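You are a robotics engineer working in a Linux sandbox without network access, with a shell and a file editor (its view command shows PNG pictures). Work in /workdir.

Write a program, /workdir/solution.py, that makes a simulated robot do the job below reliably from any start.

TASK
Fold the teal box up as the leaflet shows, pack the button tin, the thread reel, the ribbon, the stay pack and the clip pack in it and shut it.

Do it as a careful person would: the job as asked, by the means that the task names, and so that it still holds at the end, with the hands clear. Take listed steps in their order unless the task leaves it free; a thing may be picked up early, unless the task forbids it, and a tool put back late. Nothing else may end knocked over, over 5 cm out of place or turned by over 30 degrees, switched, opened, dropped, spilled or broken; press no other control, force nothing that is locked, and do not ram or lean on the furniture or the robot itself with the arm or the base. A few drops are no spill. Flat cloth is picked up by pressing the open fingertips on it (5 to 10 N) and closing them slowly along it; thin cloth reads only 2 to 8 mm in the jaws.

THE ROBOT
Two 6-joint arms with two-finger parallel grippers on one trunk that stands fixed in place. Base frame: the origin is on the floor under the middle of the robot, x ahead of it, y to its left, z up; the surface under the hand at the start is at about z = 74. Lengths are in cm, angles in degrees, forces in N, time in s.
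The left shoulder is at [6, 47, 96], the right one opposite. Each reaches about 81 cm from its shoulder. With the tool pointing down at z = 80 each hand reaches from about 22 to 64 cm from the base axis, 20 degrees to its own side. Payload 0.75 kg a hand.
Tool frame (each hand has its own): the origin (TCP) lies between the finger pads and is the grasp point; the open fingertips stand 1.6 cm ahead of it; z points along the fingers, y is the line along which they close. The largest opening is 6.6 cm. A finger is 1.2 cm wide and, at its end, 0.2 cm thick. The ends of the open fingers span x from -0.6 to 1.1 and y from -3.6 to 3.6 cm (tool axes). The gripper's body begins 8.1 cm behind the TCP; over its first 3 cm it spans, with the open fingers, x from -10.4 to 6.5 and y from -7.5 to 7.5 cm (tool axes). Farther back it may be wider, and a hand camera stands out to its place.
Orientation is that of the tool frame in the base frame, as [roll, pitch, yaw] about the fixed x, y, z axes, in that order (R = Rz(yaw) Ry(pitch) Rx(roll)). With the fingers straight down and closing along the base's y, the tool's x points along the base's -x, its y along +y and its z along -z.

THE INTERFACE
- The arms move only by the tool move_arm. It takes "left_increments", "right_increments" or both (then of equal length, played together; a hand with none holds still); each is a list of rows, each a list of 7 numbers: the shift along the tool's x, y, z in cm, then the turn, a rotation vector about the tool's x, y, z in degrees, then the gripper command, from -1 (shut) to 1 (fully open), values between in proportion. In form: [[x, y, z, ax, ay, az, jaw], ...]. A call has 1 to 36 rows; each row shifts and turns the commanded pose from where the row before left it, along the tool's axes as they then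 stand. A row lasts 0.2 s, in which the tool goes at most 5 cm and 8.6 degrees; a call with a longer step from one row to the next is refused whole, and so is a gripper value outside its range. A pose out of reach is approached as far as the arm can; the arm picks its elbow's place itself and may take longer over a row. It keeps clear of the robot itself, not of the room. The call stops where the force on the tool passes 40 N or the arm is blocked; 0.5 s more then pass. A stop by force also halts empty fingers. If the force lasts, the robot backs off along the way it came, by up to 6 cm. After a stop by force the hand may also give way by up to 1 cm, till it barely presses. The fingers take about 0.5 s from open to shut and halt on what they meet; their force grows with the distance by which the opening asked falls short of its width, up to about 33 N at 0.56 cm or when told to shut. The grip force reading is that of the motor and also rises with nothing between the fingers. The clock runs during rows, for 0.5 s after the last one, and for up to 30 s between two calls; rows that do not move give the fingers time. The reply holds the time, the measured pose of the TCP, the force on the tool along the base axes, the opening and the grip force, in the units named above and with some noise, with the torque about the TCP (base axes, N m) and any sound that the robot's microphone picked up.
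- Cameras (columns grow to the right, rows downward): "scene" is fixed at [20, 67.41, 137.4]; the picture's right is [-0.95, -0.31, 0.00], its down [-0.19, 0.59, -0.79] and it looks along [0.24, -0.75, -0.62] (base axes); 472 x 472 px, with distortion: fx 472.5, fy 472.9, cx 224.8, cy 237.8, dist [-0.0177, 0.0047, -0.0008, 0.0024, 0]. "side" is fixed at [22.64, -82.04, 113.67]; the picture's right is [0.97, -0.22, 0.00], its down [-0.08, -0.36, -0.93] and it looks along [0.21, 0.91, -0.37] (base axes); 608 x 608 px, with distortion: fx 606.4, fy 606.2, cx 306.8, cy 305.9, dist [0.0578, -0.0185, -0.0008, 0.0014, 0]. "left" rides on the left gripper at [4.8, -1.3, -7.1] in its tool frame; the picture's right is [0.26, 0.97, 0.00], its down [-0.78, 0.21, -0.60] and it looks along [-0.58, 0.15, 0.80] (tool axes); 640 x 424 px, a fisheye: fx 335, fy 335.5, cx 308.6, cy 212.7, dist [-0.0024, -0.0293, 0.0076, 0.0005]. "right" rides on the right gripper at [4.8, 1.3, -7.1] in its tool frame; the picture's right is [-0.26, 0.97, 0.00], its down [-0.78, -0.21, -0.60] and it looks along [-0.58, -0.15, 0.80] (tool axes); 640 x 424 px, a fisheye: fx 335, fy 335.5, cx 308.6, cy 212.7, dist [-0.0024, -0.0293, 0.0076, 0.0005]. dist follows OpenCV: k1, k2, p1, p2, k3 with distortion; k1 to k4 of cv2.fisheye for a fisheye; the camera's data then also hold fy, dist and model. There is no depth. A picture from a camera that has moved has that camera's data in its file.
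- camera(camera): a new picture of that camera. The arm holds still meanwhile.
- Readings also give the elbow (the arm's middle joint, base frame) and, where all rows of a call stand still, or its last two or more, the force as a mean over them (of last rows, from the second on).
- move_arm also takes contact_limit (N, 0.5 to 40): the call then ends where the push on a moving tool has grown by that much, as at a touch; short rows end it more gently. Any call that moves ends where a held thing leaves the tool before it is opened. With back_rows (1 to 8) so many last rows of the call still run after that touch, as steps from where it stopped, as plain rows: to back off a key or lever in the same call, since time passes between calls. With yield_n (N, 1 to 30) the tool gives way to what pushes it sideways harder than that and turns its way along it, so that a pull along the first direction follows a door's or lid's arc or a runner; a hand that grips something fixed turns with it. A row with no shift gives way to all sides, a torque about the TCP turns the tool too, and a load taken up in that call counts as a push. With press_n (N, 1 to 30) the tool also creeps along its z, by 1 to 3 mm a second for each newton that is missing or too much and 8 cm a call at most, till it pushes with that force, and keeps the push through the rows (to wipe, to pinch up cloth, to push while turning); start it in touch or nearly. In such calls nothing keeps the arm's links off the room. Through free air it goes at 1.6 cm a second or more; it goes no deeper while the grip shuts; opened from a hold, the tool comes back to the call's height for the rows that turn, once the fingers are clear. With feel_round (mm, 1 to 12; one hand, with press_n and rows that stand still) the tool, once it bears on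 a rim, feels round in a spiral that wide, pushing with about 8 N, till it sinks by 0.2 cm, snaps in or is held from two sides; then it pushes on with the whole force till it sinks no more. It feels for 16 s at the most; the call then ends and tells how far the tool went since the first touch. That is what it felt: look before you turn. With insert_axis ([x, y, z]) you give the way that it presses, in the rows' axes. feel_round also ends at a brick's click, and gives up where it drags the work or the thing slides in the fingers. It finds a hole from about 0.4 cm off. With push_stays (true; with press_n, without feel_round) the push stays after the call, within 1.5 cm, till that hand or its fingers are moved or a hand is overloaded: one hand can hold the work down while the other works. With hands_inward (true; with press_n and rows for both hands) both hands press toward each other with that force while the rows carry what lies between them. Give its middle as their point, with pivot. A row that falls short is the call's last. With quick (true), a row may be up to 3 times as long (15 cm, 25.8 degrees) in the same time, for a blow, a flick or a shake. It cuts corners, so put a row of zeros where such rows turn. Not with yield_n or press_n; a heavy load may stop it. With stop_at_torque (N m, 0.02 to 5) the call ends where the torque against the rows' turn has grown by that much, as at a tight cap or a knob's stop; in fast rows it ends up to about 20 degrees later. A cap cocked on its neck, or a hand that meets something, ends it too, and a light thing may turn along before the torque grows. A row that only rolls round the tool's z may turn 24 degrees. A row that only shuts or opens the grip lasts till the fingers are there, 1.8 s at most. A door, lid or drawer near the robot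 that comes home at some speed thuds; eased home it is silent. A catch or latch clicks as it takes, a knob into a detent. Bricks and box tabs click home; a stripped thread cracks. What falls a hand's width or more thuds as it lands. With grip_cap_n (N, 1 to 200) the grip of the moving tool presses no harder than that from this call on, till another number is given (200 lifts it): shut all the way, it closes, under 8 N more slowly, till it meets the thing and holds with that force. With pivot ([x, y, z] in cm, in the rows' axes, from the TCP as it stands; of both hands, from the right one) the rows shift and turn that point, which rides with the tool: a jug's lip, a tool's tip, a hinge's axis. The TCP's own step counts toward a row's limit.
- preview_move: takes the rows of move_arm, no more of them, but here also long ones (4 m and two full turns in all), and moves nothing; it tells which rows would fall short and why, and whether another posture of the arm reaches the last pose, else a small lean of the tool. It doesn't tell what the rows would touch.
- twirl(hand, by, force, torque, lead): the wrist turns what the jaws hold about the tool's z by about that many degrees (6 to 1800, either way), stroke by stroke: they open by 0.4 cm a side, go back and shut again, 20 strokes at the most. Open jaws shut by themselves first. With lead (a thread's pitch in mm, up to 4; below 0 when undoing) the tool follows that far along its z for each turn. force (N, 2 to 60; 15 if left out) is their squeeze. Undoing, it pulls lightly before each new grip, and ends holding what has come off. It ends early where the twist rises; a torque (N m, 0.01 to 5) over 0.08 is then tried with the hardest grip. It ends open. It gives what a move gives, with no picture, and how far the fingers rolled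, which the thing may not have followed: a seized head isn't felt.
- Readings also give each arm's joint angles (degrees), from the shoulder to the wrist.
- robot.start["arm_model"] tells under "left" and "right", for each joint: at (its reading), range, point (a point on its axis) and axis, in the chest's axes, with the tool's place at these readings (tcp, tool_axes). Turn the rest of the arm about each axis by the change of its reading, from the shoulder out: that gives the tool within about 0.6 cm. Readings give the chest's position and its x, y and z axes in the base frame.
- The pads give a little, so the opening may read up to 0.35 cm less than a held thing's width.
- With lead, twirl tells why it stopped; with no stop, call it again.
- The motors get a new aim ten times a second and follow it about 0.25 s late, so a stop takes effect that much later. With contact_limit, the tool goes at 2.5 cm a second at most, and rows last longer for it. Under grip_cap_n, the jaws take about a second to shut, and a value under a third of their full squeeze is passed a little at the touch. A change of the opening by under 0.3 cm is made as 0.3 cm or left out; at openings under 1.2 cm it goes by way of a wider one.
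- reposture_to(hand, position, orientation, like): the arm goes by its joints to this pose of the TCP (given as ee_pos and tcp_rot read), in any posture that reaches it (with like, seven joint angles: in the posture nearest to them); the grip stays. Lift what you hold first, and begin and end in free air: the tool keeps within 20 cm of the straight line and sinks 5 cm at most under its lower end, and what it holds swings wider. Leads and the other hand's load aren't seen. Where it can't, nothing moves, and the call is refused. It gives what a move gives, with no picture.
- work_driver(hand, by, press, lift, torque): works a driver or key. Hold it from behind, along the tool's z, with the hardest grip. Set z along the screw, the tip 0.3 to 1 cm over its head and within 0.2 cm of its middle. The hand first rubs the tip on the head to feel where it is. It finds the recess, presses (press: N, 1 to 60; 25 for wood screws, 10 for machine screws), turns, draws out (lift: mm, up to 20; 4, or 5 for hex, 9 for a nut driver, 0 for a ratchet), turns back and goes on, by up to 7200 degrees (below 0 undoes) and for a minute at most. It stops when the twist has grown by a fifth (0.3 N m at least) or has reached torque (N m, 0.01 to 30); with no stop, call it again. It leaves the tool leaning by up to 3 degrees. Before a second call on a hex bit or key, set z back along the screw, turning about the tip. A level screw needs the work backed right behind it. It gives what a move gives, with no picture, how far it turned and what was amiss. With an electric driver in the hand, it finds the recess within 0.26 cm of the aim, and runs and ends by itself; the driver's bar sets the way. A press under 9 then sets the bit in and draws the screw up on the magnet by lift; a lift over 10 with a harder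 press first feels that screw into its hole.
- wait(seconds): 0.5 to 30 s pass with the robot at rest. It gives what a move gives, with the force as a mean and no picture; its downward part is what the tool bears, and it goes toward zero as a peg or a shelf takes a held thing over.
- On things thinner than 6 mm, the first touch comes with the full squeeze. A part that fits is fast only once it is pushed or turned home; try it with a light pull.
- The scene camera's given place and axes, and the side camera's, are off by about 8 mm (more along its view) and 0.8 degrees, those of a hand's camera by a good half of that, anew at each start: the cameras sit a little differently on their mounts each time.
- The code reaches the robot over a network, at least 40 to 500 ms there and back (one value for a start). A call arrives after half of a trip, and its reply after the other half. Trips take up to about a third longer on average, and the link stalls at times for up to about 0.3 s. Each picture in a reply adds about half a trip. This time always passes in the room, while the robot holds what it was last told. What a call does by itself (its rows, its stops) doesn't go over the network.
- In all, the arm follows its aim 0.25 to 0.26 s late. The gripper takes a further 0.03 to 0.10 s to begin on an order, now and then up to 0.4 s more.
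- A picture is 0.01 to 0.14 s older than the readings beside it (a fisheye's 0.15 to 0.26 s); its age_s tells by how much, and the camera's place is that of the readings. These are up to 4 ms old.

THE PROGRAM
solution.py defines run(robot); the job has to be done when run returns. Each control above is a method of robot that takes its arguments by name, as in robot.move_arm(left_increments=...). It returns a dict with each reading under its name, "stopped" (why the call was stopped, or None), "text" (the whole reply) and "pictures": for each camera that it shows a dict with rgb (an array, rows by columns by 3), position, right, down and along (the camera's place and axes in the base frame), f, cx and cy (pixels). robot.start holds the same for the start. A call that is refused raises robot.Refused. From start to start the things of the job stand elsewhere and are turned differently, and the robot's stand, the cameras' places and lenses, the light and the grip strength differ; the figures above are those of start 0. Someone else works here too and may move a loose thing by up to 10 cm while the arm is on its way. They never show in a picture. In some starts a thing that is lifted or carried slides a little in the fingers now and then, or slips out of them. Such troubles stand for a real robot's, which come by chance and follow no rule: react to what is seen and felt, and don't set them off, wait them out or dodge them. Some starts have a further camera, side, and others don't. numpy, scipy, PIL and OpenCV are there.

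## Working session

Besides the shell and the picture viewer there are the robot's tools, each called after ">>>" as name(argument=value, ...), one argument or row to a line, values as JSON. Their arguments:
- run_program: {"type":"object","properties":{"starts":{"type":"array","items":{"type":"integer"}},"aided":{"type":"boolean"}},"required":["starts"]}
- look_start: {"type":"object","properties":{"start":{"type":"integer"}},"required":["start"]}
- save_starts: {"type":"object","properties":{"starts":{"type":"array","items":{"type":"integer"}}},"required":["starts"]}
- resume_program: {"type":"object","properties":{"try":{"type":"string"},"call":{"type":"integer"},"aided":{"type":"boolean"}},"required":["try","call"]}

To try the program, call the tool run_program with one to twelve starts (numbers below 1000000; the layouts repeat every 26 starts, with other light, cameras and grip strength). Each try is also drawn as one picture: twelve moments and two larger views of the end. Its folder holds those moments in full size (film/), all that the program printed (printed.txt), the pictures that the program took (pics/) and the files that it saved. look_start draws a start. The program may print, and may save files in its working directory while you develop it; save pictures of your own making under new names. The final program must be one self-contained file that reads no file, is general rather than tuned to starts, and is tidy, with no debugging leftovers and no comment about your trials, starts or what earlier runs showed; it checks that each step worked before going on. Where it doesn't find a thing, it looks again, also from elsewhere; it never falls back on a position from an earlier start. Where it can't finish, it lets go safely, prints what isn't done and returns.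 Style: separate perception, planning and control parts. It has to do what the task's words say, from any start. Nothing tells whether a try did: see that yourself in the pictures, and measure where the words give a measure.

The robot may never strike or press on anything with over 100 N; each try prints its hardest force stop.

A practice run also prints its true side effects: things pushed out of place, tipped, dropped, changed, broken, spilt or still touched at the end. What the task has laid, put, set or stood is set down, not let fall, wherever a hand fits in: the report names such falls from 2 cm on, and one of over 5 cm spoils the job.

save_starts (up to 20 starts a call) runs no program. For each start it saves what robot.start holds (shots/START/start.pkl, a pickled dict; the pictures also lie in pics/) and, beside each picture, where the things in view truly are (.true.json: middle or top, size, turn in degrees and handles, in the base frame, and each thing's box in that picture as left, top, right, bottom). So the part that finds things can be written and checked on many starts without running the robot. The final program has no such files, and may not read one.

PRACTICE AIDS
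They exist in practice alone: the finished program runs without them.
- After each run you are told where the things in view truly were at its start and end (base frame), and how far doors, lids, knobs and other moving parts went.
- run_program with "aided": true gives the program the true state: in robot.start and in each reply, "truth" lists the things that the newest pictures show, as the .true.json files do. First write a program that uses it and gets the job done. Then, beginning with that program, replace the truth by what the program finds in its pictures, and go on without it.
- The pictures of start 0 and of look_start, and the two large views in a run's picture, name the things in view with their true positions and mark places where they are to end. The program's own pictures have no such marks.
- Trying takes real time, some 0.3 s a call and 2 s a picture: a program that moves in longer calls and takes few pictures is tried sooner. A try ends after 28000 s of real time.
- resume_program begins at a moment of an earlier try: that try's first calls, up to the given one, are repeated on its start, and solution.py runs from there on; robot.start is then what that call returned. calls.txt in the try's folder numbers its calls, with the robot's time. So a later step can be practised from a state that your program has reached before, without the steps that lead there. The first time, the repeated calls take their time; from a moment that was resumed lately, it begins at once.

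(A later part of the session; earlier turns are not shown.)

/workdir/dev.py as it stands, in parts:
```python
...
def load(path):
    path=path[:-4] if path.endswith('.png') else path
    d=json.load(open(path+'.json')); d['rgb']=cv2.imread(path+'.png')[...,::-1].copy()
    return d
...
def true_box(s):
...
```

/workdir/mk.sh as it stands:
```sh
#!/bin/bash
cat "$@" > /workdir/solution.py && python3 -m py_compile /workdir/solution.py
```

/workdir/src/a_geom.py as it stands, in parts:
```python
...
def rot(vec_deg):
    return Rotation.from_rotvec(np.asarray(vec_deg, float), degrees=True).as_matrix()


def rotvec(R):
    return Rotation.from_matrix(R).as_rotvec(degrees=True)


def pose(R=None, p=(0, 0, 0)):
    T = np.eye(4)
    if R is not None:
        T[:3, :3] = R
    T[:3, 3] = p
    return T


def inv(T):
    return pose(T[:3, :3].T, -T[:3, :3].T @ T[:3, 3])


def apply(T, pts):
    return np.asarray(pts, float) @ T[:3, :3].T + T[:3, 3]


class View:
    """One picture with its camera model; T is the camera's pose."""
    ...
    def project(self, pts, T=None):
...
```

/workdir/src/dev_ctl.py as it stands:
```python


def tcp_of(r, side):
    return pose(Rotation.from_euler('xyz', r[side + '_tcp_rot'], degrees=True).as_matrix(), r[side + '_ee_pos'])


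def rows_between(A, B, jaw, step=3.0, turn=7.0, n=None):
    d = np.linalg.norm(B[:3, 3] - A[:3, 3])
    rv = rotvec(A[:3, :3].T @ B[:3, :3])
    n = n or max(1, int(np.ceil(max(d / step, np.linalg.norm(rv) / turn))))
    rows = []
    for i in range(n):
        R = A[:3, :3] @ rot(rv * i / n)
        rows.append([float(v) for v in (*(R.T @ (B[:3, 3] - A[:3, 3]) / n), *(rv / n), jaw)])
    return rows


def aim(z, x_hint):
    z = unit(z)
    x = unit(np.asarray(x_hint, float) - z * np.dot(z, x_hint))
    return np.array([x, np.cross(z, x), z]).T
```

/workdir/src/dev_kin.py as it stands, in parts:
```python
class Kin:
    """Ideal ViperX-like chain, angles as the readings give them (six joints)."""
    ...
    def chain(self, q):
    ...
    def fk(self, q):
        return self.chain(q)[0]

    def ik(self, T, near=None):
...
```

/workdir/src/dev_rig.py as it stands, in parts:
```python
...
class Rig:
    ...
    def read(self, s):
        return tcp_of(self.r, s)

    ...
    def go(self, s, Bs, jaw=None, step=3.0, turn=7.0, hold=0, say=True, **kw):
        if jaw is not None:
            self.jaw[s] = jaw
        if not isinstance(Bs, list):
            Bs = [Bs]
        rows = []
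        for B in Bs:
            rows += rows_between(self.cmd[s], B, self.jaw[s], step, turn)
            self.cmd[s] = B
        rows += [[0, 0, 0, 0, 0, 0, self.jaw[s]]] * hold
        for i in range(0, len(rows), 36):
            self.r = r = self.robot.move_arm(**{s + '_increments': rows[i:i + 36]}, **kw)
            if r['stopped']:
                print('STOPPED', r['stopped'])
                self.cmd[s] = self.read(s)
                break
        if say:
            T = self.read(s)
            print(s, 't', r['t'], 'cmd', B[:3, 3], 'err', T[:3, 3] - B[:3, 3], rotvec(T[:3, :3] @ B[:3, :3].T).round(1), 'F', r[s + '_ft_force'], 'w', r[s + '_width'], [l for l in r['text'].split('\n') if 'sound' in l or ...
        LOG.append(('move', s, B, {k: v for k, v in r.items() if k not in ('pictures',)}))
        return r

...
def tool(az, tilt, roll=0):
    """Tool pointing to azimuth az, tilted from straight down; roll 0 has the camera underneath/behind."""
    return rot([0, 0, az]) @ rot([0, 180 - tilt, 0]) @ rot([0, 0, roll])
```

```bash
cd /workdir; cut -c1-260 runs/005_start1/printed.txt | head -44; ls runs/005_start1
```

```text
right t 1.3 cmd [ 34. -36. 100.] err [-0.09 -0.13 -0.14] [-0.1 -0.1 -0.6] F [-6.9, -2.6, -2.9] w 6.6 []
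left t 5.3 cmd [34.39  8.58 87.84] err [ 0.21 -0.17 -0.06] [-0.2 -0.2 -0. ] F [5.3, -5.2, -1.3] w 6.6 []
   q [ 45.9  20.6 102.4  28.6  41.2 -74.4] [-0.09  0.5  -0.56  0.13 -0.06 -0.39]
left t 8.4 cmd [36.3   0.25 85.85] err [-0.17 -0.    0.29] [-0.3  0.1  0.3] F [-7.0, 11.5, -0.5] w 6.6 []
   q [  54.5   39.5   69.5    8.7   61.1 -105.3] [ 0.14 -0.4   0.31  0.13 -0.05  0.38]
left t 12.7 cmd [39.89  6.63 87.1 ] err [-0.22  0.04 -0.86] [ 0.3  1.1 -0.2] F [9.9, -9.2, -2.6] w 6.6 []
   q [ 47.1  32.3  82.5  10.   53.4 -10.2] [-0.08  1.08 -0.18  0.73  0.19 -0.65]
left t 16.4 cmd [38.4  -1.11 88.19] err [0.02 0.19 0.4 ] [-0.4 -0.   0.1] F [-7.0, 13.4, -0.7] w 6.6 []
   q [ 60.5  41.3  62.2 -14.7  64.7  96.7] [-0.16 -0.76  0.61  0.23 -0.2  -0.13]
left t 18.7 cmd [40.84 -3.32 84.19] err [ 0.04 -0.07  0.81] [-0.6 -0.2  0. ] F [2.0, -1.3, 4.6] w 6.6 []
   q [51.4 41.9 72.  19.5 39.4 47.9] [-0.03 -0.66 -0.16  0.36  0.27 -0.15]
left t 24.0 cmd [42.48  9.73 88.67] err [-0.4  -2.96 -2.07] [ -0.6 -16.6 -38.7] F [9.5, -9.3, -3.6] w 6.6 ['left hand out of reach, approached as far as the arm can: row 20 (row 20: joint 6 at its end (1 is at the shoulder); short by 0.5 cm and 7.0 degrees)']
   q [ 43.1  36.7  74.4  15.8  60.6 175.3] [  4.8    3.61  -2.94  -5.79  -3.9  325.21]
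left t 29.1 cmd [41.52  1.92 91.62] err [-5.71 -0.36 -3.03] [ -0.2 -16.6 -37.9] F [6.6, -12.4, -3.1] w 6.6 []
   q [ 62.4  26.4  93.2 -28.3  34.8  99.6] [  6.08 -13.59  34.75 -14.37 -36.46 -16.6 ]
left t 31.0 cmd [42.39 -2.27 85.38] err [-6.69 -0.55 -1.69] [ -0.4 -17.4 -38.4] F [-3.4, 7.9, 3.3] w 6.6 []
   q [ 64.4  35.2  92.  -45.9  21.7 130.6] [  5.27 -12.88  34.61 -25.5  -37.04  -5.06]
left t 36.7 cmd [43.11  5.34 83.31] err [-1.95 -3.08 -0.8 ] [ -1.1 -17.3 -38.2] F [-7.0, 8.6, 2.1] w 6.6 []
   q [ 53.2  36.2  87.3  -8.3  28.7 -60.4] [  3.36  -3.83  12.9   -2.89 -23.75 -33.14]
left t 41.1 cmd [39.4  -7.56 83.74] err [-8.6   1.7  -2.46] [ -1.2 -18.1 -38.5] F [-0.5, -0.2, 3.0] w 6.6 []
   q [ 63.1  37.1  99.  125.7   6.3 -83.4] [   1.96   -7.54   26.84  143.93  -21.51 -179.49]
left t 43.9 cmd [35.58  2.25 83.83] err [-1.88  2.26 -3.32] [ -1.  -17.4 -37.9] F [-7.1, 6.4, 2.2] w 6.6 []
   q [ 46.3  36.5  92.4  40.3  46.3 -49.1] [ -0.11   2.37   1.43  -3.9    3.73 -40.07]
left t 47.6 cmd [35.93 13.64 83.02] err [ 5.1  -0.27 -2.98] [ -0.8 -16.9 -37.8] F [0.6, 0.7, -4.4] w 6.6 []
   q [ 46.6  27.6 110.  -24.4  16.4  80. ] [ -5.26   3.05   7.12 -12.29 -28.16 -30.45]
left t 52.6 cmd [45.38 12.33 88.98] err [-0.48 -3.89 -1.45] [  4.6 -23.3 -66.9] F [-8.5, 9.5, 0.0] w 6.6 ['left hand out of reach, approached as far as the arm can: row 19 (row 19: joint 6 at its end (1 is at the shoulder); short by 0.5 cm and 6.0 degrees)']
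   q [ 43.7  33.4  78.2   3.7  52.8 175.2] [  6.03   0.34   3.11  -7.05 -12.26 298.65]
left t 53.9 cmd [38.01 12.84 91.66] err [ 6.88 -4.33 -4.13] [-12.9  62.5 164.3] F [-9.4, 7.8, 0.1] w 6.6 ['left hand out of reach, approached as far as the arm can: row 1 (row 1: joint 6 at its end (1 is at the shoulder); short by 0.4 cm and 6.0 degrees)']
   q [ 43.4  33.4  78.1   4.4  53.2 175.4] [  5.81  17.86 -24.41 -26.34   5.55 200.13]
left t 55.4 cmd [ 34.  36. 100.] err [ 10.96 -28.93 -10.46] [-14.2  21.2 154.8] F [-2.0, 1.3, -5.2] w 6.6 ['left hand out of reach, approached as far as the arm can: row 2 (row 2: joint 6 at its end (1 is at the shoulder); short by 2.0 cm and 3.0 degrees)']
right t 59.0 cmd [37.03 -0.91 87.88] err [-0.12 -0.45 -0.37] [-1.2  0.   0.3] F [-6.2, -8.8, 0.3] w 6.6 []
   q [53.9 32.2 81.2  7.5 47.6 20.5] [ 0.06  0.11  0.29 -0.91  0.57  0.13]
right t 62.7 cmd [36.38  5.5  83.35] err [-0.25 -0.1  -0.34] [-0.9  0.1  0.4] F [-8.8, -14.3, 1.7] w 6.6 []
   q [ 62.6  44.7  68.5 -10.7  45.2 118.8] [ 0.25  0.4  -0.13 -0.25  0.61 -0.25]
right t 66.0 cmd [35.37  0.28 87.11] err [-0.04 -0.23 -1.51] [-1.8  0.8 -0.2] F [4.8, 5.9, -5.4] w 6.6 []
   q [ 46.6  33.7  92.8  60.2  39.6 -13.6] [ 0.1   1.7  -0.5  -1.49 -0.14  1.33]
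right t 70.3 cmd [34.97 -6.02 90.51] err [ 0.13 -0.16 -1.23] [-1.4  0.8 -0.3] F [7.5, 12.6, -2.2] w 6.6 []
   q [ 57.7  27.7  83.7  -9.4  60.5 -42.5] [-0.21  1.82 -0.68 -0.19  0.53  0.09]
right t 73.0 cmd [41.6   2.93 84.86] err [-2.68  0.85  2.59] [-1.3 -4.1 12.8] F [-12.3, -10.2, 11.4] w 6.6 ['right hand out of reach, approached as far as the arm can: row 8 (row 8: the arm would meet the other arm; short by 1.5 cm and 7.0 degrees)']
   q [57.2 45.4 56.5 -0.7 61.8 -7.9] [ 2.92 -4.56  3.83 -1.49 -0.44 -9.95]
right t 75.5 cmd [39.04  3.93 86.31] err [-0.71 -1.7  -0.1 ] [-3.6 -1.1  6.6] F [5.3, 7.8, 0.2] w 6.6 []
   q [52.3 39.  73.4 18.2 46.5 12.8] [-0.54 -1.37  1.76 -0.83  3.53 -6.59]
right t 77.6 cmd [39.47  2.94 84.62] err [-1.64 -0.83  1.03] [-2.  -2.7 10.2] F [-13.0, -14.1, 3.9] w 6.6 []
   q [52.3 45.1 61.  15.8 62.8 34.7] [ 1.12 -2.71  2.52 -1.71  2.42 -8.48]
calls.txt
film
film.png
log.pkl
pics
printed.txt
solution.py
```

```bash
cd /workdir; cat > src/dev_flat.py <<'EOF'


from scipy.ndimage import map_coordinates
HALF = [(0, -17.03), (3.2, -17.03), None, (4.0, -17.3), (6.7, -17.3), None, (7.5, -17.0), (9.1, -17.0), (9.43, -13.2), None,
        (10.0, -13.04), (12.95, -13.04), (13.97, -11.05), (13.97, -7.6), None, (14.17, -7.2), (14.17, 7.2), None,
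        (13.97, 7.6), (13.97, 10.45), (12.95, 12.44), (10.0, 12.44), None, (10.7, 13.42), (11.7, 14.7), (12.78, 16.7), (12.78, 24.25), (9.4, 25.45), None,
        (8.55, 26.7), (7.45, 29.98), (0, 29.98)]
SLOT = [(3.6, -6.68), (7.1, -6.68), None, (7.1, -7.12), (3.6, -7.12)]


def _outline():
    P, N = [], []
    for a, b in zip(HALF, HALF[1:]):
        if a and b:
            for m in (1, -1):
                A, B = np.array(a) * [m, 1], np.array(b) * [m, 1]
                L = np.linalg.norm(B - A)
                d = (B - A) / L
                for t in np.arange(0.3, L - 0.2, 0.3):
                    P.append([*(A + d * t), 0.3])
                    N.append([m * d[1], -m * d[0], 0])
    return np.array(P), np.array(N)


FP, FN = _outline()


def fit_flat(v, B, T0=None, ranges=(40, 30, 20, 10, 6, 4, 4), prior=0.3):
    P, N = FP, FN
    rgb = v.rgb.astype(np.float32)
    teal = rgb[..., 1] - rgb[..., 0]
    br = rgb.mean(-1)
    T = (v.T if T0 is None else T0).copy()
    Ts = T.copy()
    W = apply(B, P)
    for rng in ranges:
        px = v.project(W, T)
        n = v.project(apply(B, P + 0.05 * N), T) - px
        tt = v.project(apply(B, P + 0.05 * np.cross([0, 0, 1], N)), T) - px
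        tt /= np.linalg.norm(tt, axis=1, keepdims=True) + 1e-9
        n -= tt * (n * tt).sum(1, keepdims=True)
        n /= np.linalg.norm(n, axis=1, keepdims=True) + 1e-9
        s = np.arange(-rng - 4, rng + 4.01, 0.5)
        S = px[:, None] + s[None, :, None] * n[:, None]
        pr = map_coordinates(teal, [S[..., 1], S[..., 0]], order=1, cval=np.nan)
        pb = map_coordinates(br, [S[..., 1], S[..., 0]], order=1, cval=np.nan)
        g = np.nan_to_num(pr[:, 6:-10] + pr[:, 7:-9] - pr[:, 9:-7] - pr[:, 10:-6])
        g = g * np.nan_to_num(pb[:, 16:] > 0.8 * pb[:, :-16])
        k = g.argmax(1)
        i = np.arange(len(P))
        ok = (g[i, k] > 20) & (k > 1) & (k < g.shape[1] - 2)
        kk = np.clip(k, 2, g.shape[1] - 3)
        w = np.stack([g[i, kk + j] for j in range(-2, 3)], 1)
        w = np.maximum(w - 0.6 * w.max(1, keepdims=True), 0) + 1e-6
        tg = px + (s[kk + 8] + 0.5 * (w * np.arange(-2, 3)).sum(1) / w.sum(1))[:, None] * n
        D = inv(Ts) @ T

        def res(x):
            return np.r_[((v.project(W[ok], Ts @ pose(rot(x[3:]), x[:3])) - tg[ok]) * n[ok]).sum(1), x * prior * np.array([3, 3, 3, 1, 1, 1]) * rng / 4]
        r = least_squares(res, np.r_[D[:3, 3], rotvec(D[:3, :3])], loss='cauchy', f_scale=rng / 5)
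        T = Ts @ pose(rot(r.x[3:]), r.x[:3])
    good = np.abs(r.fun[:-6]) < 1.5
    return T, dict(n=int(good.sum()), e=np.median(abs(r.fun[:-6])), W=W[ok][good], tg=tg[ok][good], nn=n[ok][good])
EOF
cat > t_cal.py <<'EOF'
from dev import *
for f in ('dev_ctl','dev_kin','dev_flat'): exec(open(f'src/{f}.py').read())
L=pickle.load(open(sys.argv[1]+'/log.pkl','rb'));B=true_box(int(sys.argv[1].split('start')[1])%26)
data={'left':[],'right':[]}
for e in L:
    if e[0]!='pic' or e[1] not in data: continue
    s=e[1];v=View(e[2]);T,i=fit_flat(v,B)
    Tt=tcp_of(e[3],s);C=inv(Tt)@v.T;Tt2=T@inv(C);D=inv(Tt)@Tt2
    q=np.delete(e[3][s+'_joint angles'],2)
    print(s,i['n'],round(i['e'],2),'base',Tt2[:3,3]-Tt[:3,3],Tt[:3,:3]@rotvec(D[:3,:3]),'tool',D[:3,3],rotvec(D[:3,:3]),'fk',(Kin(s).fk(q)-Tt)[:3,3])
    data[s].append((v,q,C,i,Tt,e[3]))
print(C)
pickle.dump(data,open('v/cal.pkl','wb'))
EOF
python3 t_cal.py runs/005_start1
```

```text
left 191 0.12 base [ 0.57 -0.53 -0.68] [-0.05 -1.03 -2.33] tool [-0.05  0.59  0.84] [ 0.11 -0.06  2.55] fk [ 0.03 -0.01 -0.03]
left 122 0.13 base [-0.2  -0.58 -0.84] [-0.65 -1.14 -1.96] tool [-0.33  0.27  0.95] [-0.86  0.37  2.17] fk [-0.01 -0.03 -0.07]
left 161 0.24 base [ 0.86  0.33 -1.02] [-0.44  0.01 -2.99] tool [-0.05  1.    0.94] [0.94 0.01 2.87] fk [ 0.04 -0.04 -0.01]
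left 240 0.37 base [ 0.1   0.82 -0.98] [-0.   -0.02 -2.74] tool [-0.3   0.86  0.91] [0.63 0.59 2.61] fk [-0.02 -0.04  0.  ]
left 115 0.26 base [ 0.41  0.13 -1.22] [-0.14 -0.85 -2.31] tool [-0.36  0.68  1.04] [0.39 0.46 2.4 ] fk [-0.01 -0.08 -0.02]
left 184 0.31 base [-0.8  -0.69 -0.92] [-0.34 -1.03 -2.66] tool [-0.31  0.79  1.11] [0.   0.32 2.85] fk [ 0.   -0.02 -0.09]
left 108 0.11 base [ 0.47  0.07 -0.94] [ 1.48 -0.35 -1.39] tool [-0.11  0.35  0.99] [-0.68 -0.04  1.95] fk [ 0.05 -0.   -0.04]
left 122 0.12 base [ 0.77  0.19 -1.05] [ 1.11 -0.45 -2.33] tool [-0.47  0.53  1.11] [-0.11  0.72  2.52] fk [ 0.05  0.01 -0.09]
left 122 0.13 base [ 0.74 -0.57 -0.51] [ 0.69 -0.81 -2.16] tool [-0.03  0.58  0.88] [-0.06 -0.11  2.41] fk [ 0.06 -0.03  0.01]
left 103 0.12 base [ 0.65 -0.17 -0.79] [ 0.41 -1.67 -1.95] tool [-0.18  0.62  0.81] [0.33 0.09 2.57] fk [ 0.02 -0.01 -0.01]
left 106 0.19 base [ 0.37 -0.33 -0.97] [-0.64 -1.01 -2.3 ] tool [-0.09  0.59  0.91] [ 0.23 -0.02  2.58] fk [-0.02  0.   -0.04]
left 116 0.17 base [ 0.48  0.15 -1.14] [ 0.82 -0.88 -1.83] tool [-0.09  0.44  1.16] [ 0.1  -0.34  2.16] fk [ 0.04 -0.06 -0.01]
left 213 0.43 base [-0.48 -0.58 -1.07] [ 0.19 -0.72 -2.7 ] tool [-0.21  0.71  1.08] [-0.1   0.26  2.79] fk [ 0.01 -0.04 -0.04]
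left 211 0.41 base [-0.55 -0.62 -1.06] [ 0.16 -0.79 -2.71] tool [-0.22  0.77  1.08] [-0.07  0.29  2.81] fk [ 0.03 -0.   -0.01]
right 215 0.06 base [0.09 0.66 0.07] [ 1.34  0.77 -2.47] tool [-0.39  0.52  0.15] [-0.86 -0.58  2.72] fk [ 0.03  0.06 -0.01]
right 171 0.11 base [0.5  0.25 0.11] [ 1.38  1.3  -2.35] tool [-0.13  0.54  0.11] [0.05 0.81 2.91] fk [-0.    0.01 -0.08]
right 185 0.09 base [0.55 0.34 0.42] [ 0.28  1.24 -2.91] tool [-0.66  0.39 -0.12] [-0.3  -1.25  2.9 ] fk [-0.01  0.04 -0.06]
right 292 0.12 base [-0.81  0.54 -0.21] [ 1.26  0.51 -2.61] tool [-0.73  0.68  0.07] [-0.19 -0.79  2.83] fk [ 0.07  0.   -0.02]
right 218 0.37 base [-0.33  0.59 -0.09] [ 1.41  0.94 -2.16] tool [-0.37  0.55  0.17] [-0.78 -0.78  2.52] fk [ 0.05 -0.01 -0.02]
right 161 0.12 base [0.22 0.59 0.17] [ 1.22  1.05 -2.43] tool [-0.48  0.41  0.11] [-0.88 -0.64  2.7 ] fk [ 0.01  0.02 -0.07]
right 175 0.09 base [0.14 0.84 0.16] [ 0.71  0.79 -2.78] tool [-0.31  0.81  0.1 ] [-0.87 -0.28  2.84] fk [ 0.02  0.01 -0.  ]
right 217 0.36 base [-0.25  0.78  0.26] [ 0.85  0.92 -2.92] tool [-0.57  0.64  0.02] [-0.39 -0.87  3.03] fk [ 0.04 -0.01 -0.07]
right 161 0.08 base [0.66 0.37 0.32] [ 0.72  1.26 -2.51] tool [-0.75  0.33 -0.07] [-0.88 -1.    2.58] fk [0.04 0.04 0.01]
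right 161 0.09 base [0.69 0.48 0.52] [ 0.12  1.33 -3.14] tool [-0.67  0.72 -0.1 ] [-0.31 -1.1   3.22] fk [ 0.03 -0.01 -0.07]
right 196 0.08 base [0.36 0.25 0.37] [ 1.1   1.21 -2.47] tool [-0.33  0.46 -0.06] [-0.65 -0.58  2.83] fk [ 0.03  0.03 -0.06]
right 154 0.08 base [0.35 0.35 0.1 ] [ 1.37  0.79 -2.26] tool [0.1  0.49 0.07] [0.07 0.69 2.66] fk [-0.01  0.03 -0.07]
right 194 0.35 base [ 0.2  -0.17 -0.04] [ 1.26  0.92 -2.42] tool [-0.07  0.25  0.04] [0.31 0.39 2.84] fk [ 0.07  0.02 -0.05]
right 195 0.32 base [ 0.2  -0.16 -0.04] [ 1.25  0.95 -2.42] tool [-0.06  0.24  0.04] [0.33 0.37 2.84] fk [ 0.06 -0.02 -0.08]
[[-0.26 -0.78 -0.58  4.8 ]
 [ 0.97 -0.21 -0.15  1.24]
 [-0.   -0.6   0.8  -7.09]
 [ 0.    0.    0.    1.  ]]
```

```bash
cd /workdir; cat > t_cal2.py <<'EOF'
from dev import *
for f in ('dev_ctl','dev_kin','dev_flat'): exec(open(f'src/{f}.py').read())
data=pickle.load(open('v/cal.pkl','rb'))
for s in data:
  K=Kin(s);D=data[s]
  def grav(q):
      T,ax,pt=K.chain(q)
      ms=[(0.8,(pt[1]+pt[2])/2),(0.9,(pt[2]+pt[3])/2),(1.0,pt[3]+T[:3,2]*8)]
      tq=np.zeros(6)
      for j in range(6):
          for k,(m,c) in enumerate(ms):
              if j<=(1,3,5)[k]: tq[j]+=np.cross((c-pt[j])/100,[0,0,-9.81*m])@ax[j]
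      return tq
  for mode in ('mount','off','off+flex'):
    def cam(x,d):
        v,q,C,i,Tt,r=d
        dq=x[6:12]*(mode!='mount')+(mode=='off+flex')*x[12:18]*grav(q)
        return K.fk(q+dq)@inv(K.fk(q))@Tt@C@pose(rot(x[3:6]),x[:3])
    def res(x):
        out=[((d[0].project(d[3]['W'],cam(x,d))-d[3]['tg'])*d[3]['nn']).sum(1) for d in D]
        return np.concatenate(out+[x*np.r_[2,2,2,2,2,2,[0.5]*6,[1]*6]])
    r=least_squares(res,np.zeros(18))
    print(s,mode,'rms px',np.sqrt((r.fun**2).mean()).round(2),r.x)
    if mode!='mount':
      E=[]
      for d in D:
        v,q,C,i,Tt,rr=d
        T0=cam(r.x,d)
        r2=least_squares(lambda y:((v.project(i['W'],T0@pose(rot(y[3:]),y[:3]))-i['tg'])*i['nn']).sum(1),np.zeros(6))
        T1=T0@pose(rot(r2.x[3:]),r2.x[:3])
        E.append(np.r_[(T1@inv(C))[:3,3]-(T0@inv(C))[:3,3],rotvec(T1[:3,:3]@T0[:3,:3].T)])
      print('   tcp resid rms',np.sqrt((np.array(E)**2).mean(0)),'max',np.abs(E).max(0))
EOF
python3 t_cal2.py
```

```text
left mount rms px 0.95 [ 0.7  -0.17  1.05  0.45 -1.39  2.03  0.    0.    0.    0.    0.    0.    0.    0.    0.    0.    0.    0.  ]
left off rms px 0.71 [ 0.63 -0.36  1.19  0.35 -0.33  0.38  0.01 -0.37  0.31  0.12 -0.06 -2.18  0.    0.    0.    0.    0.    0.  ]
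   tcp resid rms [0.13 0.25 0.06 0.39 0.25 0.43] max [0.28 0.46 0.11 0.74 0.48 1.27]
left off+flex rms px 0.67 [ 0.63 -0.39  1.2   0.32 -0.31  0.36 -0.   -0.69  0.39  0.14 -0.08 -2.24  0.    0.03  0.   -0.09 -0.2   0.  ]
   tcp resid rms [0.13 0.24 0.06 0.37 0.25 0.43] max [0.3  0.46 0.14 0.76 0.51 1.3 ]
right mount rms px 3.85 [ 0.58 -0.17 -0.01 -0.87 -0.91  2.25  0.    0.    0.    0.    0.    0.    0.    0.    0.    0.    0.    0.  ]
right off rms px 0.65 [ 0.64  0.09 -0.04 -0.21 -0.05 -0.33 -0.32  0.31 -0.12  1.39 -0.65  1.95  0.    0.    0.    0.    0.    0.  ]
   tcp resid rms [0.16 0.12 0.08 0.22 0.38 0.17] max [0.3  0.18 0.18 0.37 0.68 0.29]
right off+flex rms px 0.61 [ 0.66  0.13 -0.05 -0.19 -0.13 -0.22 -0.25  0.69 -1.45  1.28 -0.71  1.94  0.   -0.05  0.36 -0.09 -0.55  0.  ]
   tcp resid rms [0.14 0.12 0.09 0.23 0.32 0.18] max [0.25 0.18 0.2  0.42 0.57 0.32]
```

```bash
cd /workdir; python3 - <<'EOF'
from dev import *
ims=[]
for f in ('011','015','019'):
    im=cv2.imread(f'runs/004_start0/pics/{f}_left.png')[110:330,90:530]
    im=(255*(im/255.)**0.6).astype(np.uint8)
    im=cv2.resize(im,None,fx=3.2,fy=3.2,interpolation=cv2.INTER_CUBIC)
    for x in range(100,530,20): cv2.putText(im,str(x),(int((x-90+.5)*3.2)-12,12),0,0.4,(0,0,255),1); im[14:22,int((x-90+.5)*3.2)]=(0,0,255)
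    for y in range(120,330,20): cv2.putText(im,str(y),(0,int((y-110+.5)*3.2)+4),0,0.4,(0,0,255),1); im[int((y-110+.5)*3.2),26:34]=(0,0,255)
    ims.append(im)
cv2.imwrite('v/a.png',np.vstack(ims[:2]))
EOF
```

```text
(no output)
```

View /workdir/v/a.png

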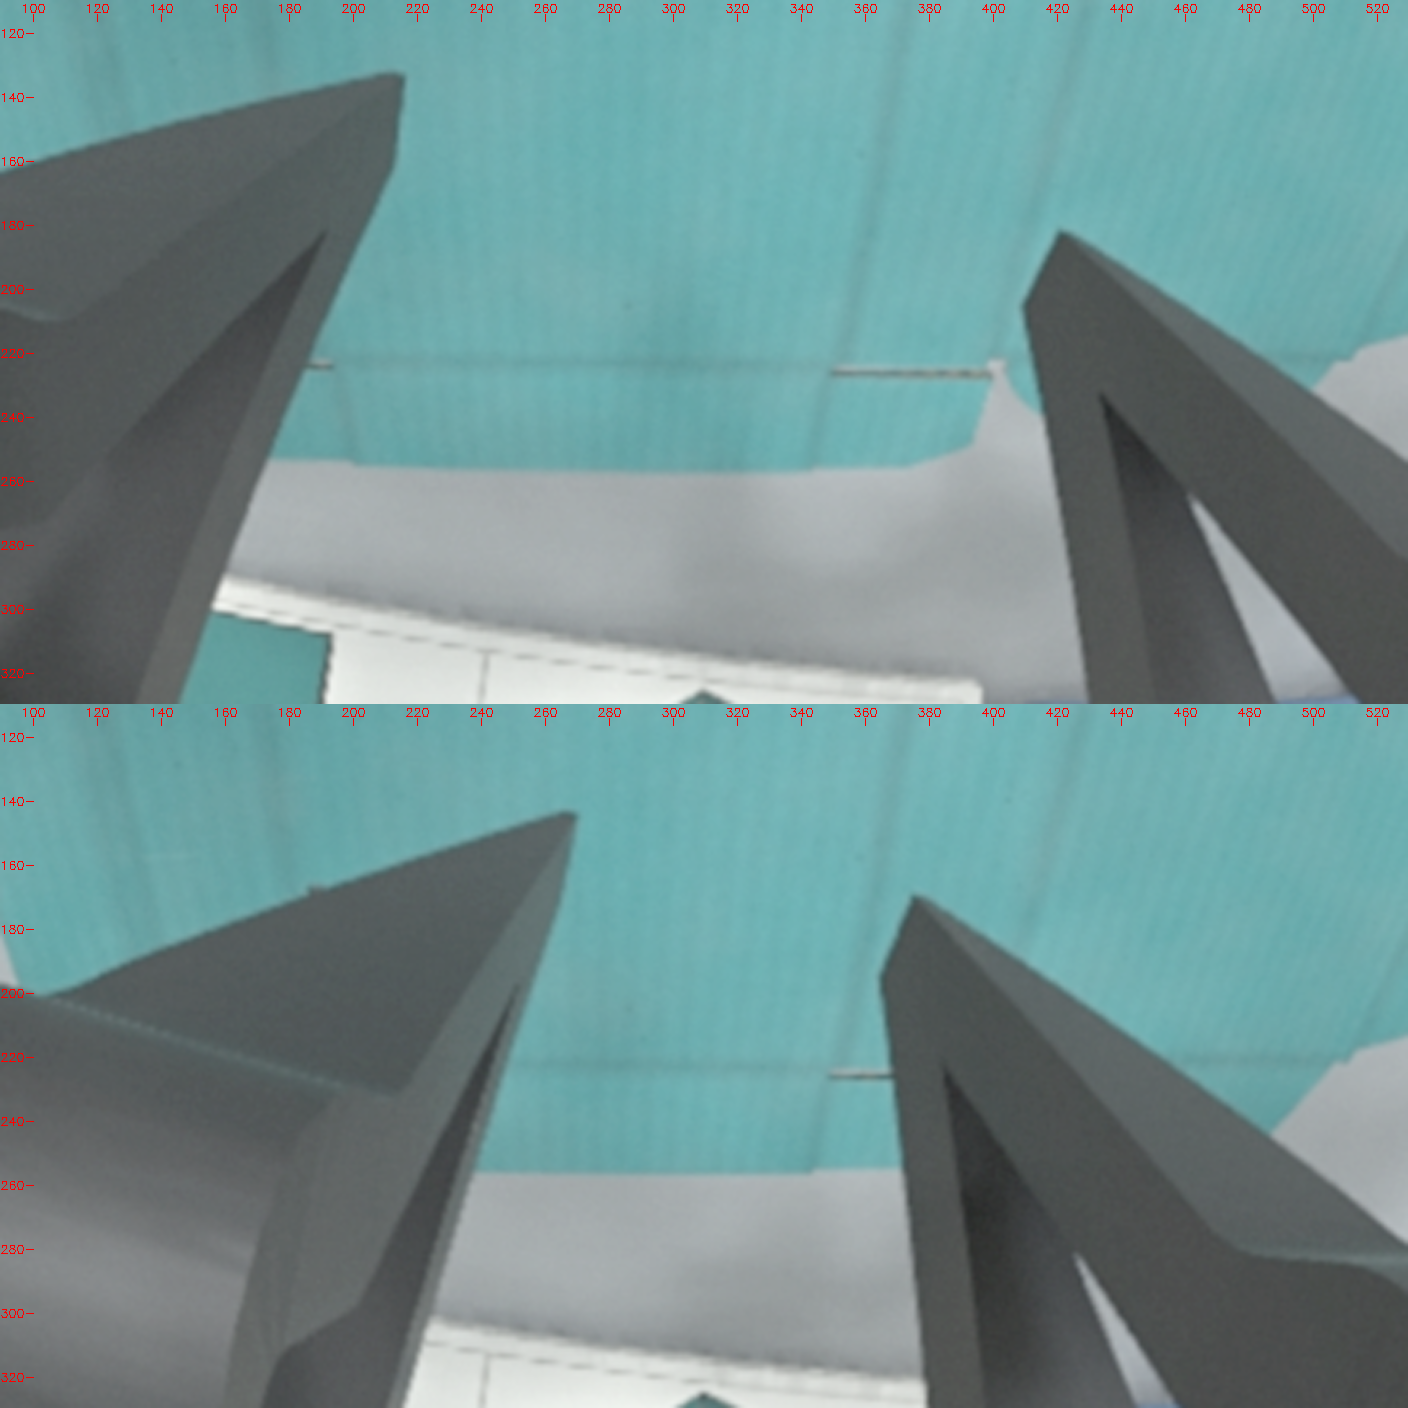

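```bash
cd /workdir; cat > t_fing.py <<'EOF'
from dev import *
for f in ('dev_ctl','dev_kin','dev_flat'): exec(open(f'src/{f}.py').read())
def model(g,w):
    xa,xb,za,dl,t,ta,tg,tb,tw=g
    P=[];D=[];O=[]
    for m in (1,-1):
        p1=np.array([xa,m*(w/2+dl),za]);p2=np.array([xb,m*(w/2+dl),za])
        for a,d,us,o in ((p1+[0,m*t,0],np.array([tb,m*tw,-1]),np.arange(0.3,3.0,0.15),[1,m*1.,0.5]),(p2,p1-p2,np.arange(0.15,0.86,0.07),[0,-m,1]),(p2,np.array([-ta,m*tg,-1]),np.arange(0.3,4.0,0.2),[-1,-m,0])):
            for u in us: P.append(a+d*u);D.append(d);O.append(o)
    return np.array(P),np.array(D),np.array(O,float)
g0=np.array([0.65,-0.2,1.6,0,0.1,0.35,0,0.4,0.42])
def edges(v,T,g,w,rng):
    P,D,O=model(g,w)
    px=v.project(P,T);tt=v.project(P+0.01*D,T)-px;tt/=np.linalg.norm(tt,axis=1,keepdims=True)
    n=np.c_[-tt[:,1],tt[:,0]];o=v.project(P+0.01*O,T)-px;n*=np.sign((n*o).sum(1))[:,None]
    s=np.arange(-rng-3,rng+3.01,0.5);S=px[:,None]+s[None,:,None]*n[:,None]
    pr=map_coordinates(v.rgb[...,1].astype(np.float32),[S[...,1],S[...,0]],order=1,mode='nearest')
    gr=pr[:,8:-4]+pr[:,7:-5]-pr[:,5:-7]-pr[:,4:-8];gr=gr*(pr[:,:-12]<0.7*pr[:,12:])*(pr[:,:-12]<85)
    k=gr.argmax(1);i=np.arange(len(P));ok=(gr[i,k]>25)&(k>1)&(k<gr.shape[1]-2)
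    kk=np.clip(k,2,gr.shape[1]-3);w_=np.stack([gr[i,kk+j] for j in range(-2,3)],1);w_=np.maximum(w_-0.6*w_.max(1,keepdims=True),0)+1e-6
    return px+(s[kk+6]+0.5*(w_*np.arange(-2,3)).sum(1)/w_.sum(1))[:,None]*n,n,ok
obs=[]
for s in range(26):
    st=pickle.load(open(f'shots/{s}/start.pkl','rb'))
    for side in ('left','right'):
        v=View(st['pictures'][side]);C=inv(tcp_of(st,side))@v.T
        obs.append([[(v,6.6)],C,np.zeros(6),side])
for f,w in (('015',3.3),): obs[0][0].append((View(load(f'runs/004_start0/pics/{f}_left.png')),w))
print([ (o[0][0][0].f,o[0][0][0].c,o[1][:3,3]) for o in obs[:8]])
g=g0.copy()
for rng in (35,25,12,6,3,3):
    E=[]
    for o in obs:
        e=[edges(v,o[1]@pose(rot(o[2][3:]),o[2][:3]),g,w,rng) for v,w in o[0]];E.append(e)
    def r1(o,e,x,g):
        T=o[1]@pose(rot(x[3:]),x[:3])
        return np.concatenate([((v.project(model(g,w)[0],T)-tg)*n).sum(1)*ok for (v,w),(tg,n,ok) in zip(o[0],e)]+[x/np.array([.4,.4,.6,.3,.3,.3])*1.0])
    for it in range(6):
        # Schur-complement Gauss-Newton
        A=np.diag(1/np.array([.3,.3,.01,.03,.1,.2,.05,.2,.2])**2);b=A@(g-g0);bl=[]
        for o,e in zip(obs,E):
            r=r1(o,e,o[2],g);w=1/np.sqrt(1+(r/(rng/5))**2);w[-6:]=1
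            Jx=np.array([(r1(o,e,o[2]+1e-4*d,g)-r)/1e-4 for d in np.eye(6)]).T*w[:,None]
            Jg=np.array([(r1(o,e,o[2],g+1e-4*d)-r)/1e-4 for d in np.eye(9)]).T*w[:,None];r=r*w
            Hi=np.linalg.inv(Jx.T@Jx);A+=Jg.T@Jg-Jg.T@Jx@Hi@Jx.T@Jg;b+=Jg.T@r-Jg.T@Jx@Hi@Jx.T@r;bl.append((Hi,Jx,Jg,r))
        dg=-np.linalg.solve(A,b);g=g+dg
        for o,(Hi,Jx,Jg,r) in zip(obs,bl): o[2]=o[2]-Hi@Jx.T@(r+Jg@dg)
    print(rng,g.round(3).tolist(),np.median([np.median(abs(b[3])) for b in bl]))
X=np.array([o[2] for o in obs]);print(X.mean(0),X.std(0));print(X[:6]);print(np.array([np.median(abs(b[3])) for b in bl]))
EOF
python3 t_fing.py
```

```text
[(array([335. , 335.5]), array([308.6, 212.7]), array([ 4.72, -1.19, -7.08])), (array([335. , 335.5]), array([308.6, 212.7]), array([ 4.8 ,  1.23, -7.11])), (array([335. , 335.5]), array([308.6, 212.7]), array([ 4.72, -1.19, -7.08])), (array([335. , 335.5]), array([308.6, 212.7]), array([ 4.83,  1.22, -7.09])), (array([335. , 335.5]), array([308.6, 212.7]), array([ 4.71, -1.2 , -7.07])), (array([335. , 335.5]), array([308.6, 212.7]), array([ 4.82,  1.18, -7.09])), (array([335. , 335.5]), array([308.6, 212.7]), array([ 4.74, -1.22, -7.09])), (array([335. , 335.5]), array([308.6, 212.7]), array([ 4.81,  1.22, -7.09]))]
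35 [0.86, -0.146, 1.598, -0.02, 0.421, 0.388, 0.109, 0.213, 0.342] 0.5486292714310981
25 [0.843, -0.126, 1.6, -0.001, 0.259, 0.345, 0.092, 0.211, 0.397] 0.1245379052008279
12 [0.849, -0.132, 1.6, -0.001, 0.223, 0.347, 0.093, 0.208, 0.41] 0.11010642497814524
6 [0.85, -0.133, 1.6, -0.001, 0.215, 0.346, 0.093, 0.207, 0.414] 0.10413519736266227
3 [0.852, -0.133, 1.6, -0.002, 0.21, 0.345, 0.092, 0.207, 0.415] 0.10216893866241075
3 [0.852, -0.133, 1.6, -0.002, 0.21, 0.345, 0.092, 0.207, 0.415] 0.10237468113112333
[-0.   -0.01  0.02  0.    0.03 -0.03] [0.28 0.28 0.58 0.14 0.14 0.25]
[[-0.35 -0.24 -0.6   0.11  0.19  0.36]
 [ 0.15  0.35 -0.67 -0.1   0.04  0.26]
 [ 0.56 -0.35  1.03  0.24  0.1  -0.13]
 [ 0.55  0.06  0.13  0.02  0.05  0.02]
 [-0.34 -0.24  0.42  0.01  0.08  0.18]
 [-0.11  0.18 -0.59 -0.05 -0.1  -0.37]]
[0.11 0.1  0.1  0.07 0.06 0.11 0.11 0.12 0.15 0.12 0.11 0.1  0.13 0.1  0.1  0.09 0.1  0.11 0.1  0.09 0.09 0.09 0.09 0.12 0.09 0.11 0.11 0.1  0.1  0.1  0.09
 0.13 0.1  0.1  0.07 0.11 0.11 0.09 0.11 0.09 0.11 0.16 0.1  0.1  0.08 0.11 0.1  0.07 0.1  0.1  0.09 0.11]
```

```bash
cd /workdir; cat > exp/e4.py <<'EOF'
def run(robot):
    g = Rig(robot)
    rng = np.random.default_rng(2)
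    out = []
    for s, sg in (('left', 1), ('right', -1)):
        K = g.kin[s]
        for T in (pose(tool(-45*sg, 35, 0), [40, 6*sg, 86]), pose(tool(-20*sg, 15, 40), [36, 22*sg, 84])):
            g.go(s, T, say=False)
            q0 = K.ik(T); q = q0.copy()
            for i in range(28):
                if i % 7 == 0: d = rng.choice([-1, 1], 6)
                amp = [3, 1.5, 0.5, 0.3, -0.5, -1, -1][i % 7]
                q = q + d * amp
                g.go(s, K.fk(q), say=False, step=rng.choice([0.5, 3]))
                qr = K.ik(g.read(s), q)
                out.append((s, q.copy(), qr, d * amp, g.r[s + '_ft_force'], g.r[s + '_torque']))
        g.go(s, pose(tool(-20 * sg, 0), [34, 40 * sg, 100]), say=False)
    pickle.dump(out, open('fr.pkl', 'wb'))
EOF
./mk.sh src/a_geom.py src/dev_ctl.py src/dev_kin.py src/dev_rig.py exp/e4.py
```

```text
(no output)
```

>>> run_program(
  starts=[1],
)

```text
start 1: the program ran to its end; ended at 155 s after 118 calls; force stops 0; side effects: none; picture: runs/006_start1/film.png
truly, at the start (base frame, cm): teal box middle [39.9, 4.3, 74.1], turned -2.0 degrees; button tin middle [37.5, -25.6, 75.9], turned -111.0 degrees; teal box inside top [39.9, 4.5, 74.3], turned -2.0 degrees; thread reel middle [34.4, -33.7, 76.3], turned -111.0 degrees; ribbon middle [45.5, -28.7, 75.7], turned -111.0 degrees; stay pack middle [42.6, -36.6, 75.8], turned -21.0 degrees; clip pack middle [52.6, -33.8, 75.9], turned -111.0 degrees; teal box left front ear middle [27.6, -5.4, 74.1], turned to -0.0 degrees (shut 90.0, open 0.0); teal box left side middle [28.0, 4.7, 74.1], turned to 0.0 degrees (shut 90.0, open 0.0); teal box front wall middle [39.5, -5.6, 74.1], turned to -0.0 degrees (shut 90.0, open 0.0); teal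 box wall top middle [39.4, -8.2, 74.1], turned to -0.0 degrees (shut 90.0, open 0.0); teal box inner wall middle [39.3, -10.7, 74.1], turned to 0.0 degrees (shut 90.0, open 0.0); teal box left back ear middle [28.3, 14.6, 74.1], turned to 0.0 degrees (shut 90.0, open 0.0); trim board middle [44.0, -32.6, 74.4], turned -111.0 degrees; teal box back wall middle [40.2, 14.2, 74.1], turned to -0.0 degrees (shut 90.0, open 0.0); teal box right front ear middle [51.4, -6.3, 74.1], turned to -0.0 degrees (shut 90.0, open 0.0)
truly, at the end (base frame, cm): teal box middle [39.9, 4.3, 74.1], turned -2.0 degrees; button tin middle [37.5, -25.6, 75.9], turned -111.0 degrees; teal box inside top [39.9, 4.5, 74.3], turned -2.0 degrees; thread reel middle [34.4, -33.7, 76.3], turned -111.0 degrees; ribbon middle [45.5, -28.7, 75.7], turned -111.0 degrees; stay pack middle [42.6, -36.6, 75.8], turned -21.0 degrees; clip pack middle [52.6, -33.8, 75.9], turned -111.0 degrees; teal box lid flap middle [40.9, 32.6, 74.1], turned to 0.0 degrees (shut 90.0, open 0.0); trim board middle [44.0, -32.6, 74.4], turned -111.0 degrees; teal box left lid wing middle [29.7, 24.3, 74.1], turned to 0.0 degrees (shut 90.0, open 0.0); teal box lid middle [40.6, 23.6, 74.1], turned to 0.0 degrees (shut 90.0, open 0.0); teal box right lid wing middle [51.5, 23.5, 74.1], turned to 0.0 degrees (shut 90.0, open 0.0); teal box left back ear middle [28.3, 14.6, 74.1], turned to 0.0 degrees (shut 90.0, open 0.0); teal box back wall middle [40.2, 14.2, 74.1], turned to -0.0 degrees (shut 90.0, open 0.0); dispatch carton front flap middle [27.0, -65.0, 71.0], turned to 6.0 degrees (shut -90.0, open 60.0); teal box inner wall middle [39.3, -10.7, 74.1], turned to 0.0 degrees (shut 90.0, open 0.0)
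truly, parts that move: teal box left front ear turns from 90 (shut) to 0 (open) degrees: -0 at the start, -0 to -0 on the way, -0 at the end; teal box left side turns from 90 (shut) to 0 (open) degrees: 0 at the start, 0 to 0 on the way, 0 at the end; teal box front wall turns from 90 (shut) to 0 (open) degrees: -0 at the start, -0 to -0 on the way, -0 at the end; teal box wall top turns from 90 (shut) to 0 (open) degrees: -0 at the start, -0 to -0 on the way, -0 at the end; teal box inner wall turns from 90 (shut) to 0 (open) degrees: 0 at the start, 0 to 0 on the way, 0 at the end; teal box left back ear turns from 90 (shut) to 0 (open) degrees: 0 at the start, 0 to 0 on the way, 0 at the end; teal box back wall turns from 90 (shut) to 0 (open) degrees: -0 at the start, -0 to -0 on the way, -0 at the end; teal box right front ear turns from 90 (shut) to 0 (open) degrees: -0 at the start, -0 to -0 on the way, -0 at the end
```

```bash
cd /workdir; python3 - <<'EOF'
from dev import *
import glob
o=pickle.load(open(sorted(glob.glob('runs/*/fr.pkl'))[-1],'rb'))
for s,q,qr,d,F,tq in o[:15]+o[28:36]: print(s,d,qr-q,F)
for k in range(4):
    E=np.array([x[2]-x[1] for x in o[28*k:28*k+28]]);D=np.array([x[3] for x in o[28*k:28*k+28]])
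    big=np.array([i%7 in(1,2,3) for i in range(28)])
    print(o[28*k][0],o[28*k][1])
    print('  +',np.array([E[big&(D[:,j]>0),j].mean() for j in range(6)]),np.array([E[big&(D[:,j]>0),j].std() for j in range(6)]))
    print('  -',np.array([E[big&(D[:,j]<0),j].mean() for j in range(6)]),np.array([E[big&(D[:,j]<0),j].std() for j in range(6)]))
EOF
```

```text
left [ 3 -3 -3 -3 -3  3] [-0.17  0.89  0.37  1.13  0.32 -0.89] [2.7, -0.9, -6.2]
left [ 1.5 -1.5 -1.5 -1.5 -1.5  1.5] [-0.19  0.79  0.72  1.18  0.17 -1.1 ] [1.4, -2.3, -6.7]
left [ 0.5 -0.5 -0.5 -0.5 -0.5  0.5] [-0.09  0.83  0.54  0.22  0.3   0.02] [1.4, -2.2, -6.4]
left [ 0.3 -0.3 -0.3 -0.3 -0.3  0.3] [-0.04  0.77  0.5   0.54  0.49 -0.48] [1.3, -2.3, -5.1]
left [-0.5  0.5  0.5  0.5  0.5 -0.5] [ 0.16  0.27  0.07 -0.42 -0.15  0.6 ] [4.4, -5.6, -2.8]
left [-1  1  1  1  1 -1] [-0.   -0.6  -0.18 -0.15 -0.38  0.32] [-0.6, -0.1, 3.1]
left [-1  1  1  1  1 -1] [ 0.15 -0.71  0.01  0.14 -0.38 -0.21] [-0.3, 0.1, 2.7]
left [-3  3 -3  3 -3 -3] [-0.   -0.77  0.45  0.92  0.65 -0.67] [-5.7, 6.1, 2.1]
left [-1.5  1.5 -1.5  1.5 -1.5 -1.5] [ 0.03 -0.63  0.49  1.91  0.18 -1.88] [-6.6, 7.2, 1.7]
left [-0.5  0.5 -0.5  0.5 -0.5 -0.5] [-0.   -0.77  0.56  1.71  0.1  -1.54] [-4.9, 5.7, 3.0]
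left [-0.3  0.3 -0.3  0.3 -0.3 -0.3] [-0.03 -0.76  0.6   2.01  0.42 -1.63] [-5.7, 7.4, 2.3]
left [ 0.5 -0.5  0.5 -0.5  0.5  0.5] [-0.33 -0.28  0.2   2.04 -0.23 -2.08] [-1.4, 1.1, -0.2]
left [ 1 -1  1 -1  1  1] [-0.    0.74 -0.21  0.99 -0.   -0.71] [6.6, -6.9, -4.2]
left [ 1 -1  1 -1  1  1] [-0.22  0.98 -0.25  1.99 -0.27 -1.73] [7.9, -9.7, -4.7]
left [ 3  3  3 -3 -3  3] [ 0.12 -0.7  -0.59  0.68  0.63 -0.44] [-0.2, -1.4, 4.5]
left [-3 -3  3  3  3 -3] [ 0.12  0.65 -0.34  0.95 -0.42 -0.59] [7.0, -5.5, -5.5]
left [-1.5 -1.5  1.5  1.5  1.5 -1.5] [ 0.26  0.48  0.06  0.49 -0.88 -0.1 ] [5.9, -5.4, -5.8]
left [-0.5 -0.5  0.5  0.5  0.5 -0.5] [ 0.17  0.42  0.09  0.75 -1.03 -0.31] [6.6, -5.3, -4.6]
left [-0.3 -0.3  0.3  0.3  0.3 -0.3] [ 0.44  0.55 -0.04  0.41 -0.84 -0.06] [7.2, -5.4, -4.5]
left [ 0.5  0.5 -0.5 -0.5 -0.5  0.5] [-0.03  0.02  0.42  0.93 -0.35 -0.45] [0.4, 0.0, -0.6]
left [ 1  1 -1 -1 -1  1] [-0.13 -0.69  0.71  1.17 -0.29 -0.74] [-4.9, 4.0, 2.8]
left [ 1  1 -1 -1 -1  1] [-0.15 -0.6   0.54  1.29  0.04 -1.08] [-5.1, 4.8, 2.8]
left [ 3 -3  3  3  3 -3] [-0.05  0.56 -0.21  0.39 -0.61 -0.19] [6.9, -5.6, -4.9]
left [ 54.79  21.95  99.64 -15.67  15.01  20.64]
  + [-0.08 -0.7  -0.28  1.37 -0.25 -0.77] [0.06 0.06 0.08 0.52 0.24 0.81]
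  - [ 0.04  0.84  0.61  0.88  0.23 -1.68] [0.05 0.05 0.14 0.85 0.13 0.14]
left [ 39.74   9.73 123.75  -7.56  36.09 -12.08]
  + [-0.24 -0.64 -0.1   0.63 -0.69 -0.67] [0.06 0.12 0.14 0.17 0.25 0.11]
  - [ 0.13  0.46  0.54  1.32 -0.18 -0.52] [0.14 0.13 0.14 0.13 0.18 0.32]
right [48.79 27.95 99.64 -9.67 15.01 14.64]
  + [-0.33 -0.13 -0.2  -0.81  0.25  0.27] [0.11 0.06 0.08 0.92 0.1  0.5 ]
  - [ 0.02  1.67  0.2  -1.25  0.69  0.86] [0.12 0.08 0.18 0.84 0.24 1.12]
right [ 39.74  15.73 123.75  -7.56  30.09  67.92]
  + [  nan -0.38 -0.38 -0.47   nan  0.06] [ nan 0.11 0.1  0.2   nan 0.43]
  - [0.05 1.11 0.27 0.08 0.43 0.03] [0.11 0.1  0.21 0.26 0.22 0.14]<stdin>:9: RuntimeWarning: Mean of empty slice.
numpy/_core/_methods.py:144: RuntimeWarning: invalid value encountered in scalar divide
  ret = ret.dtype.type(ret / rcount)
numpy/_core/_methods.py:222: RuntimeWarning: Degrees of freedom <= 0 for slice
  ret = _var(a, axis=axis, dtype=dtype, out=out, ddof=ddof,
numpy/_core/_methods.py:180: RuntimeWarning: invalid value encountered in divide
  arrmean = um.true_divide(arrmean, div, out=arrmean,
numpy/_core/_methods.py:214: RuntimeWarning: invalid value encountered in scalar divide
  ret = ret.dtype.type(ret / rcount)
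```

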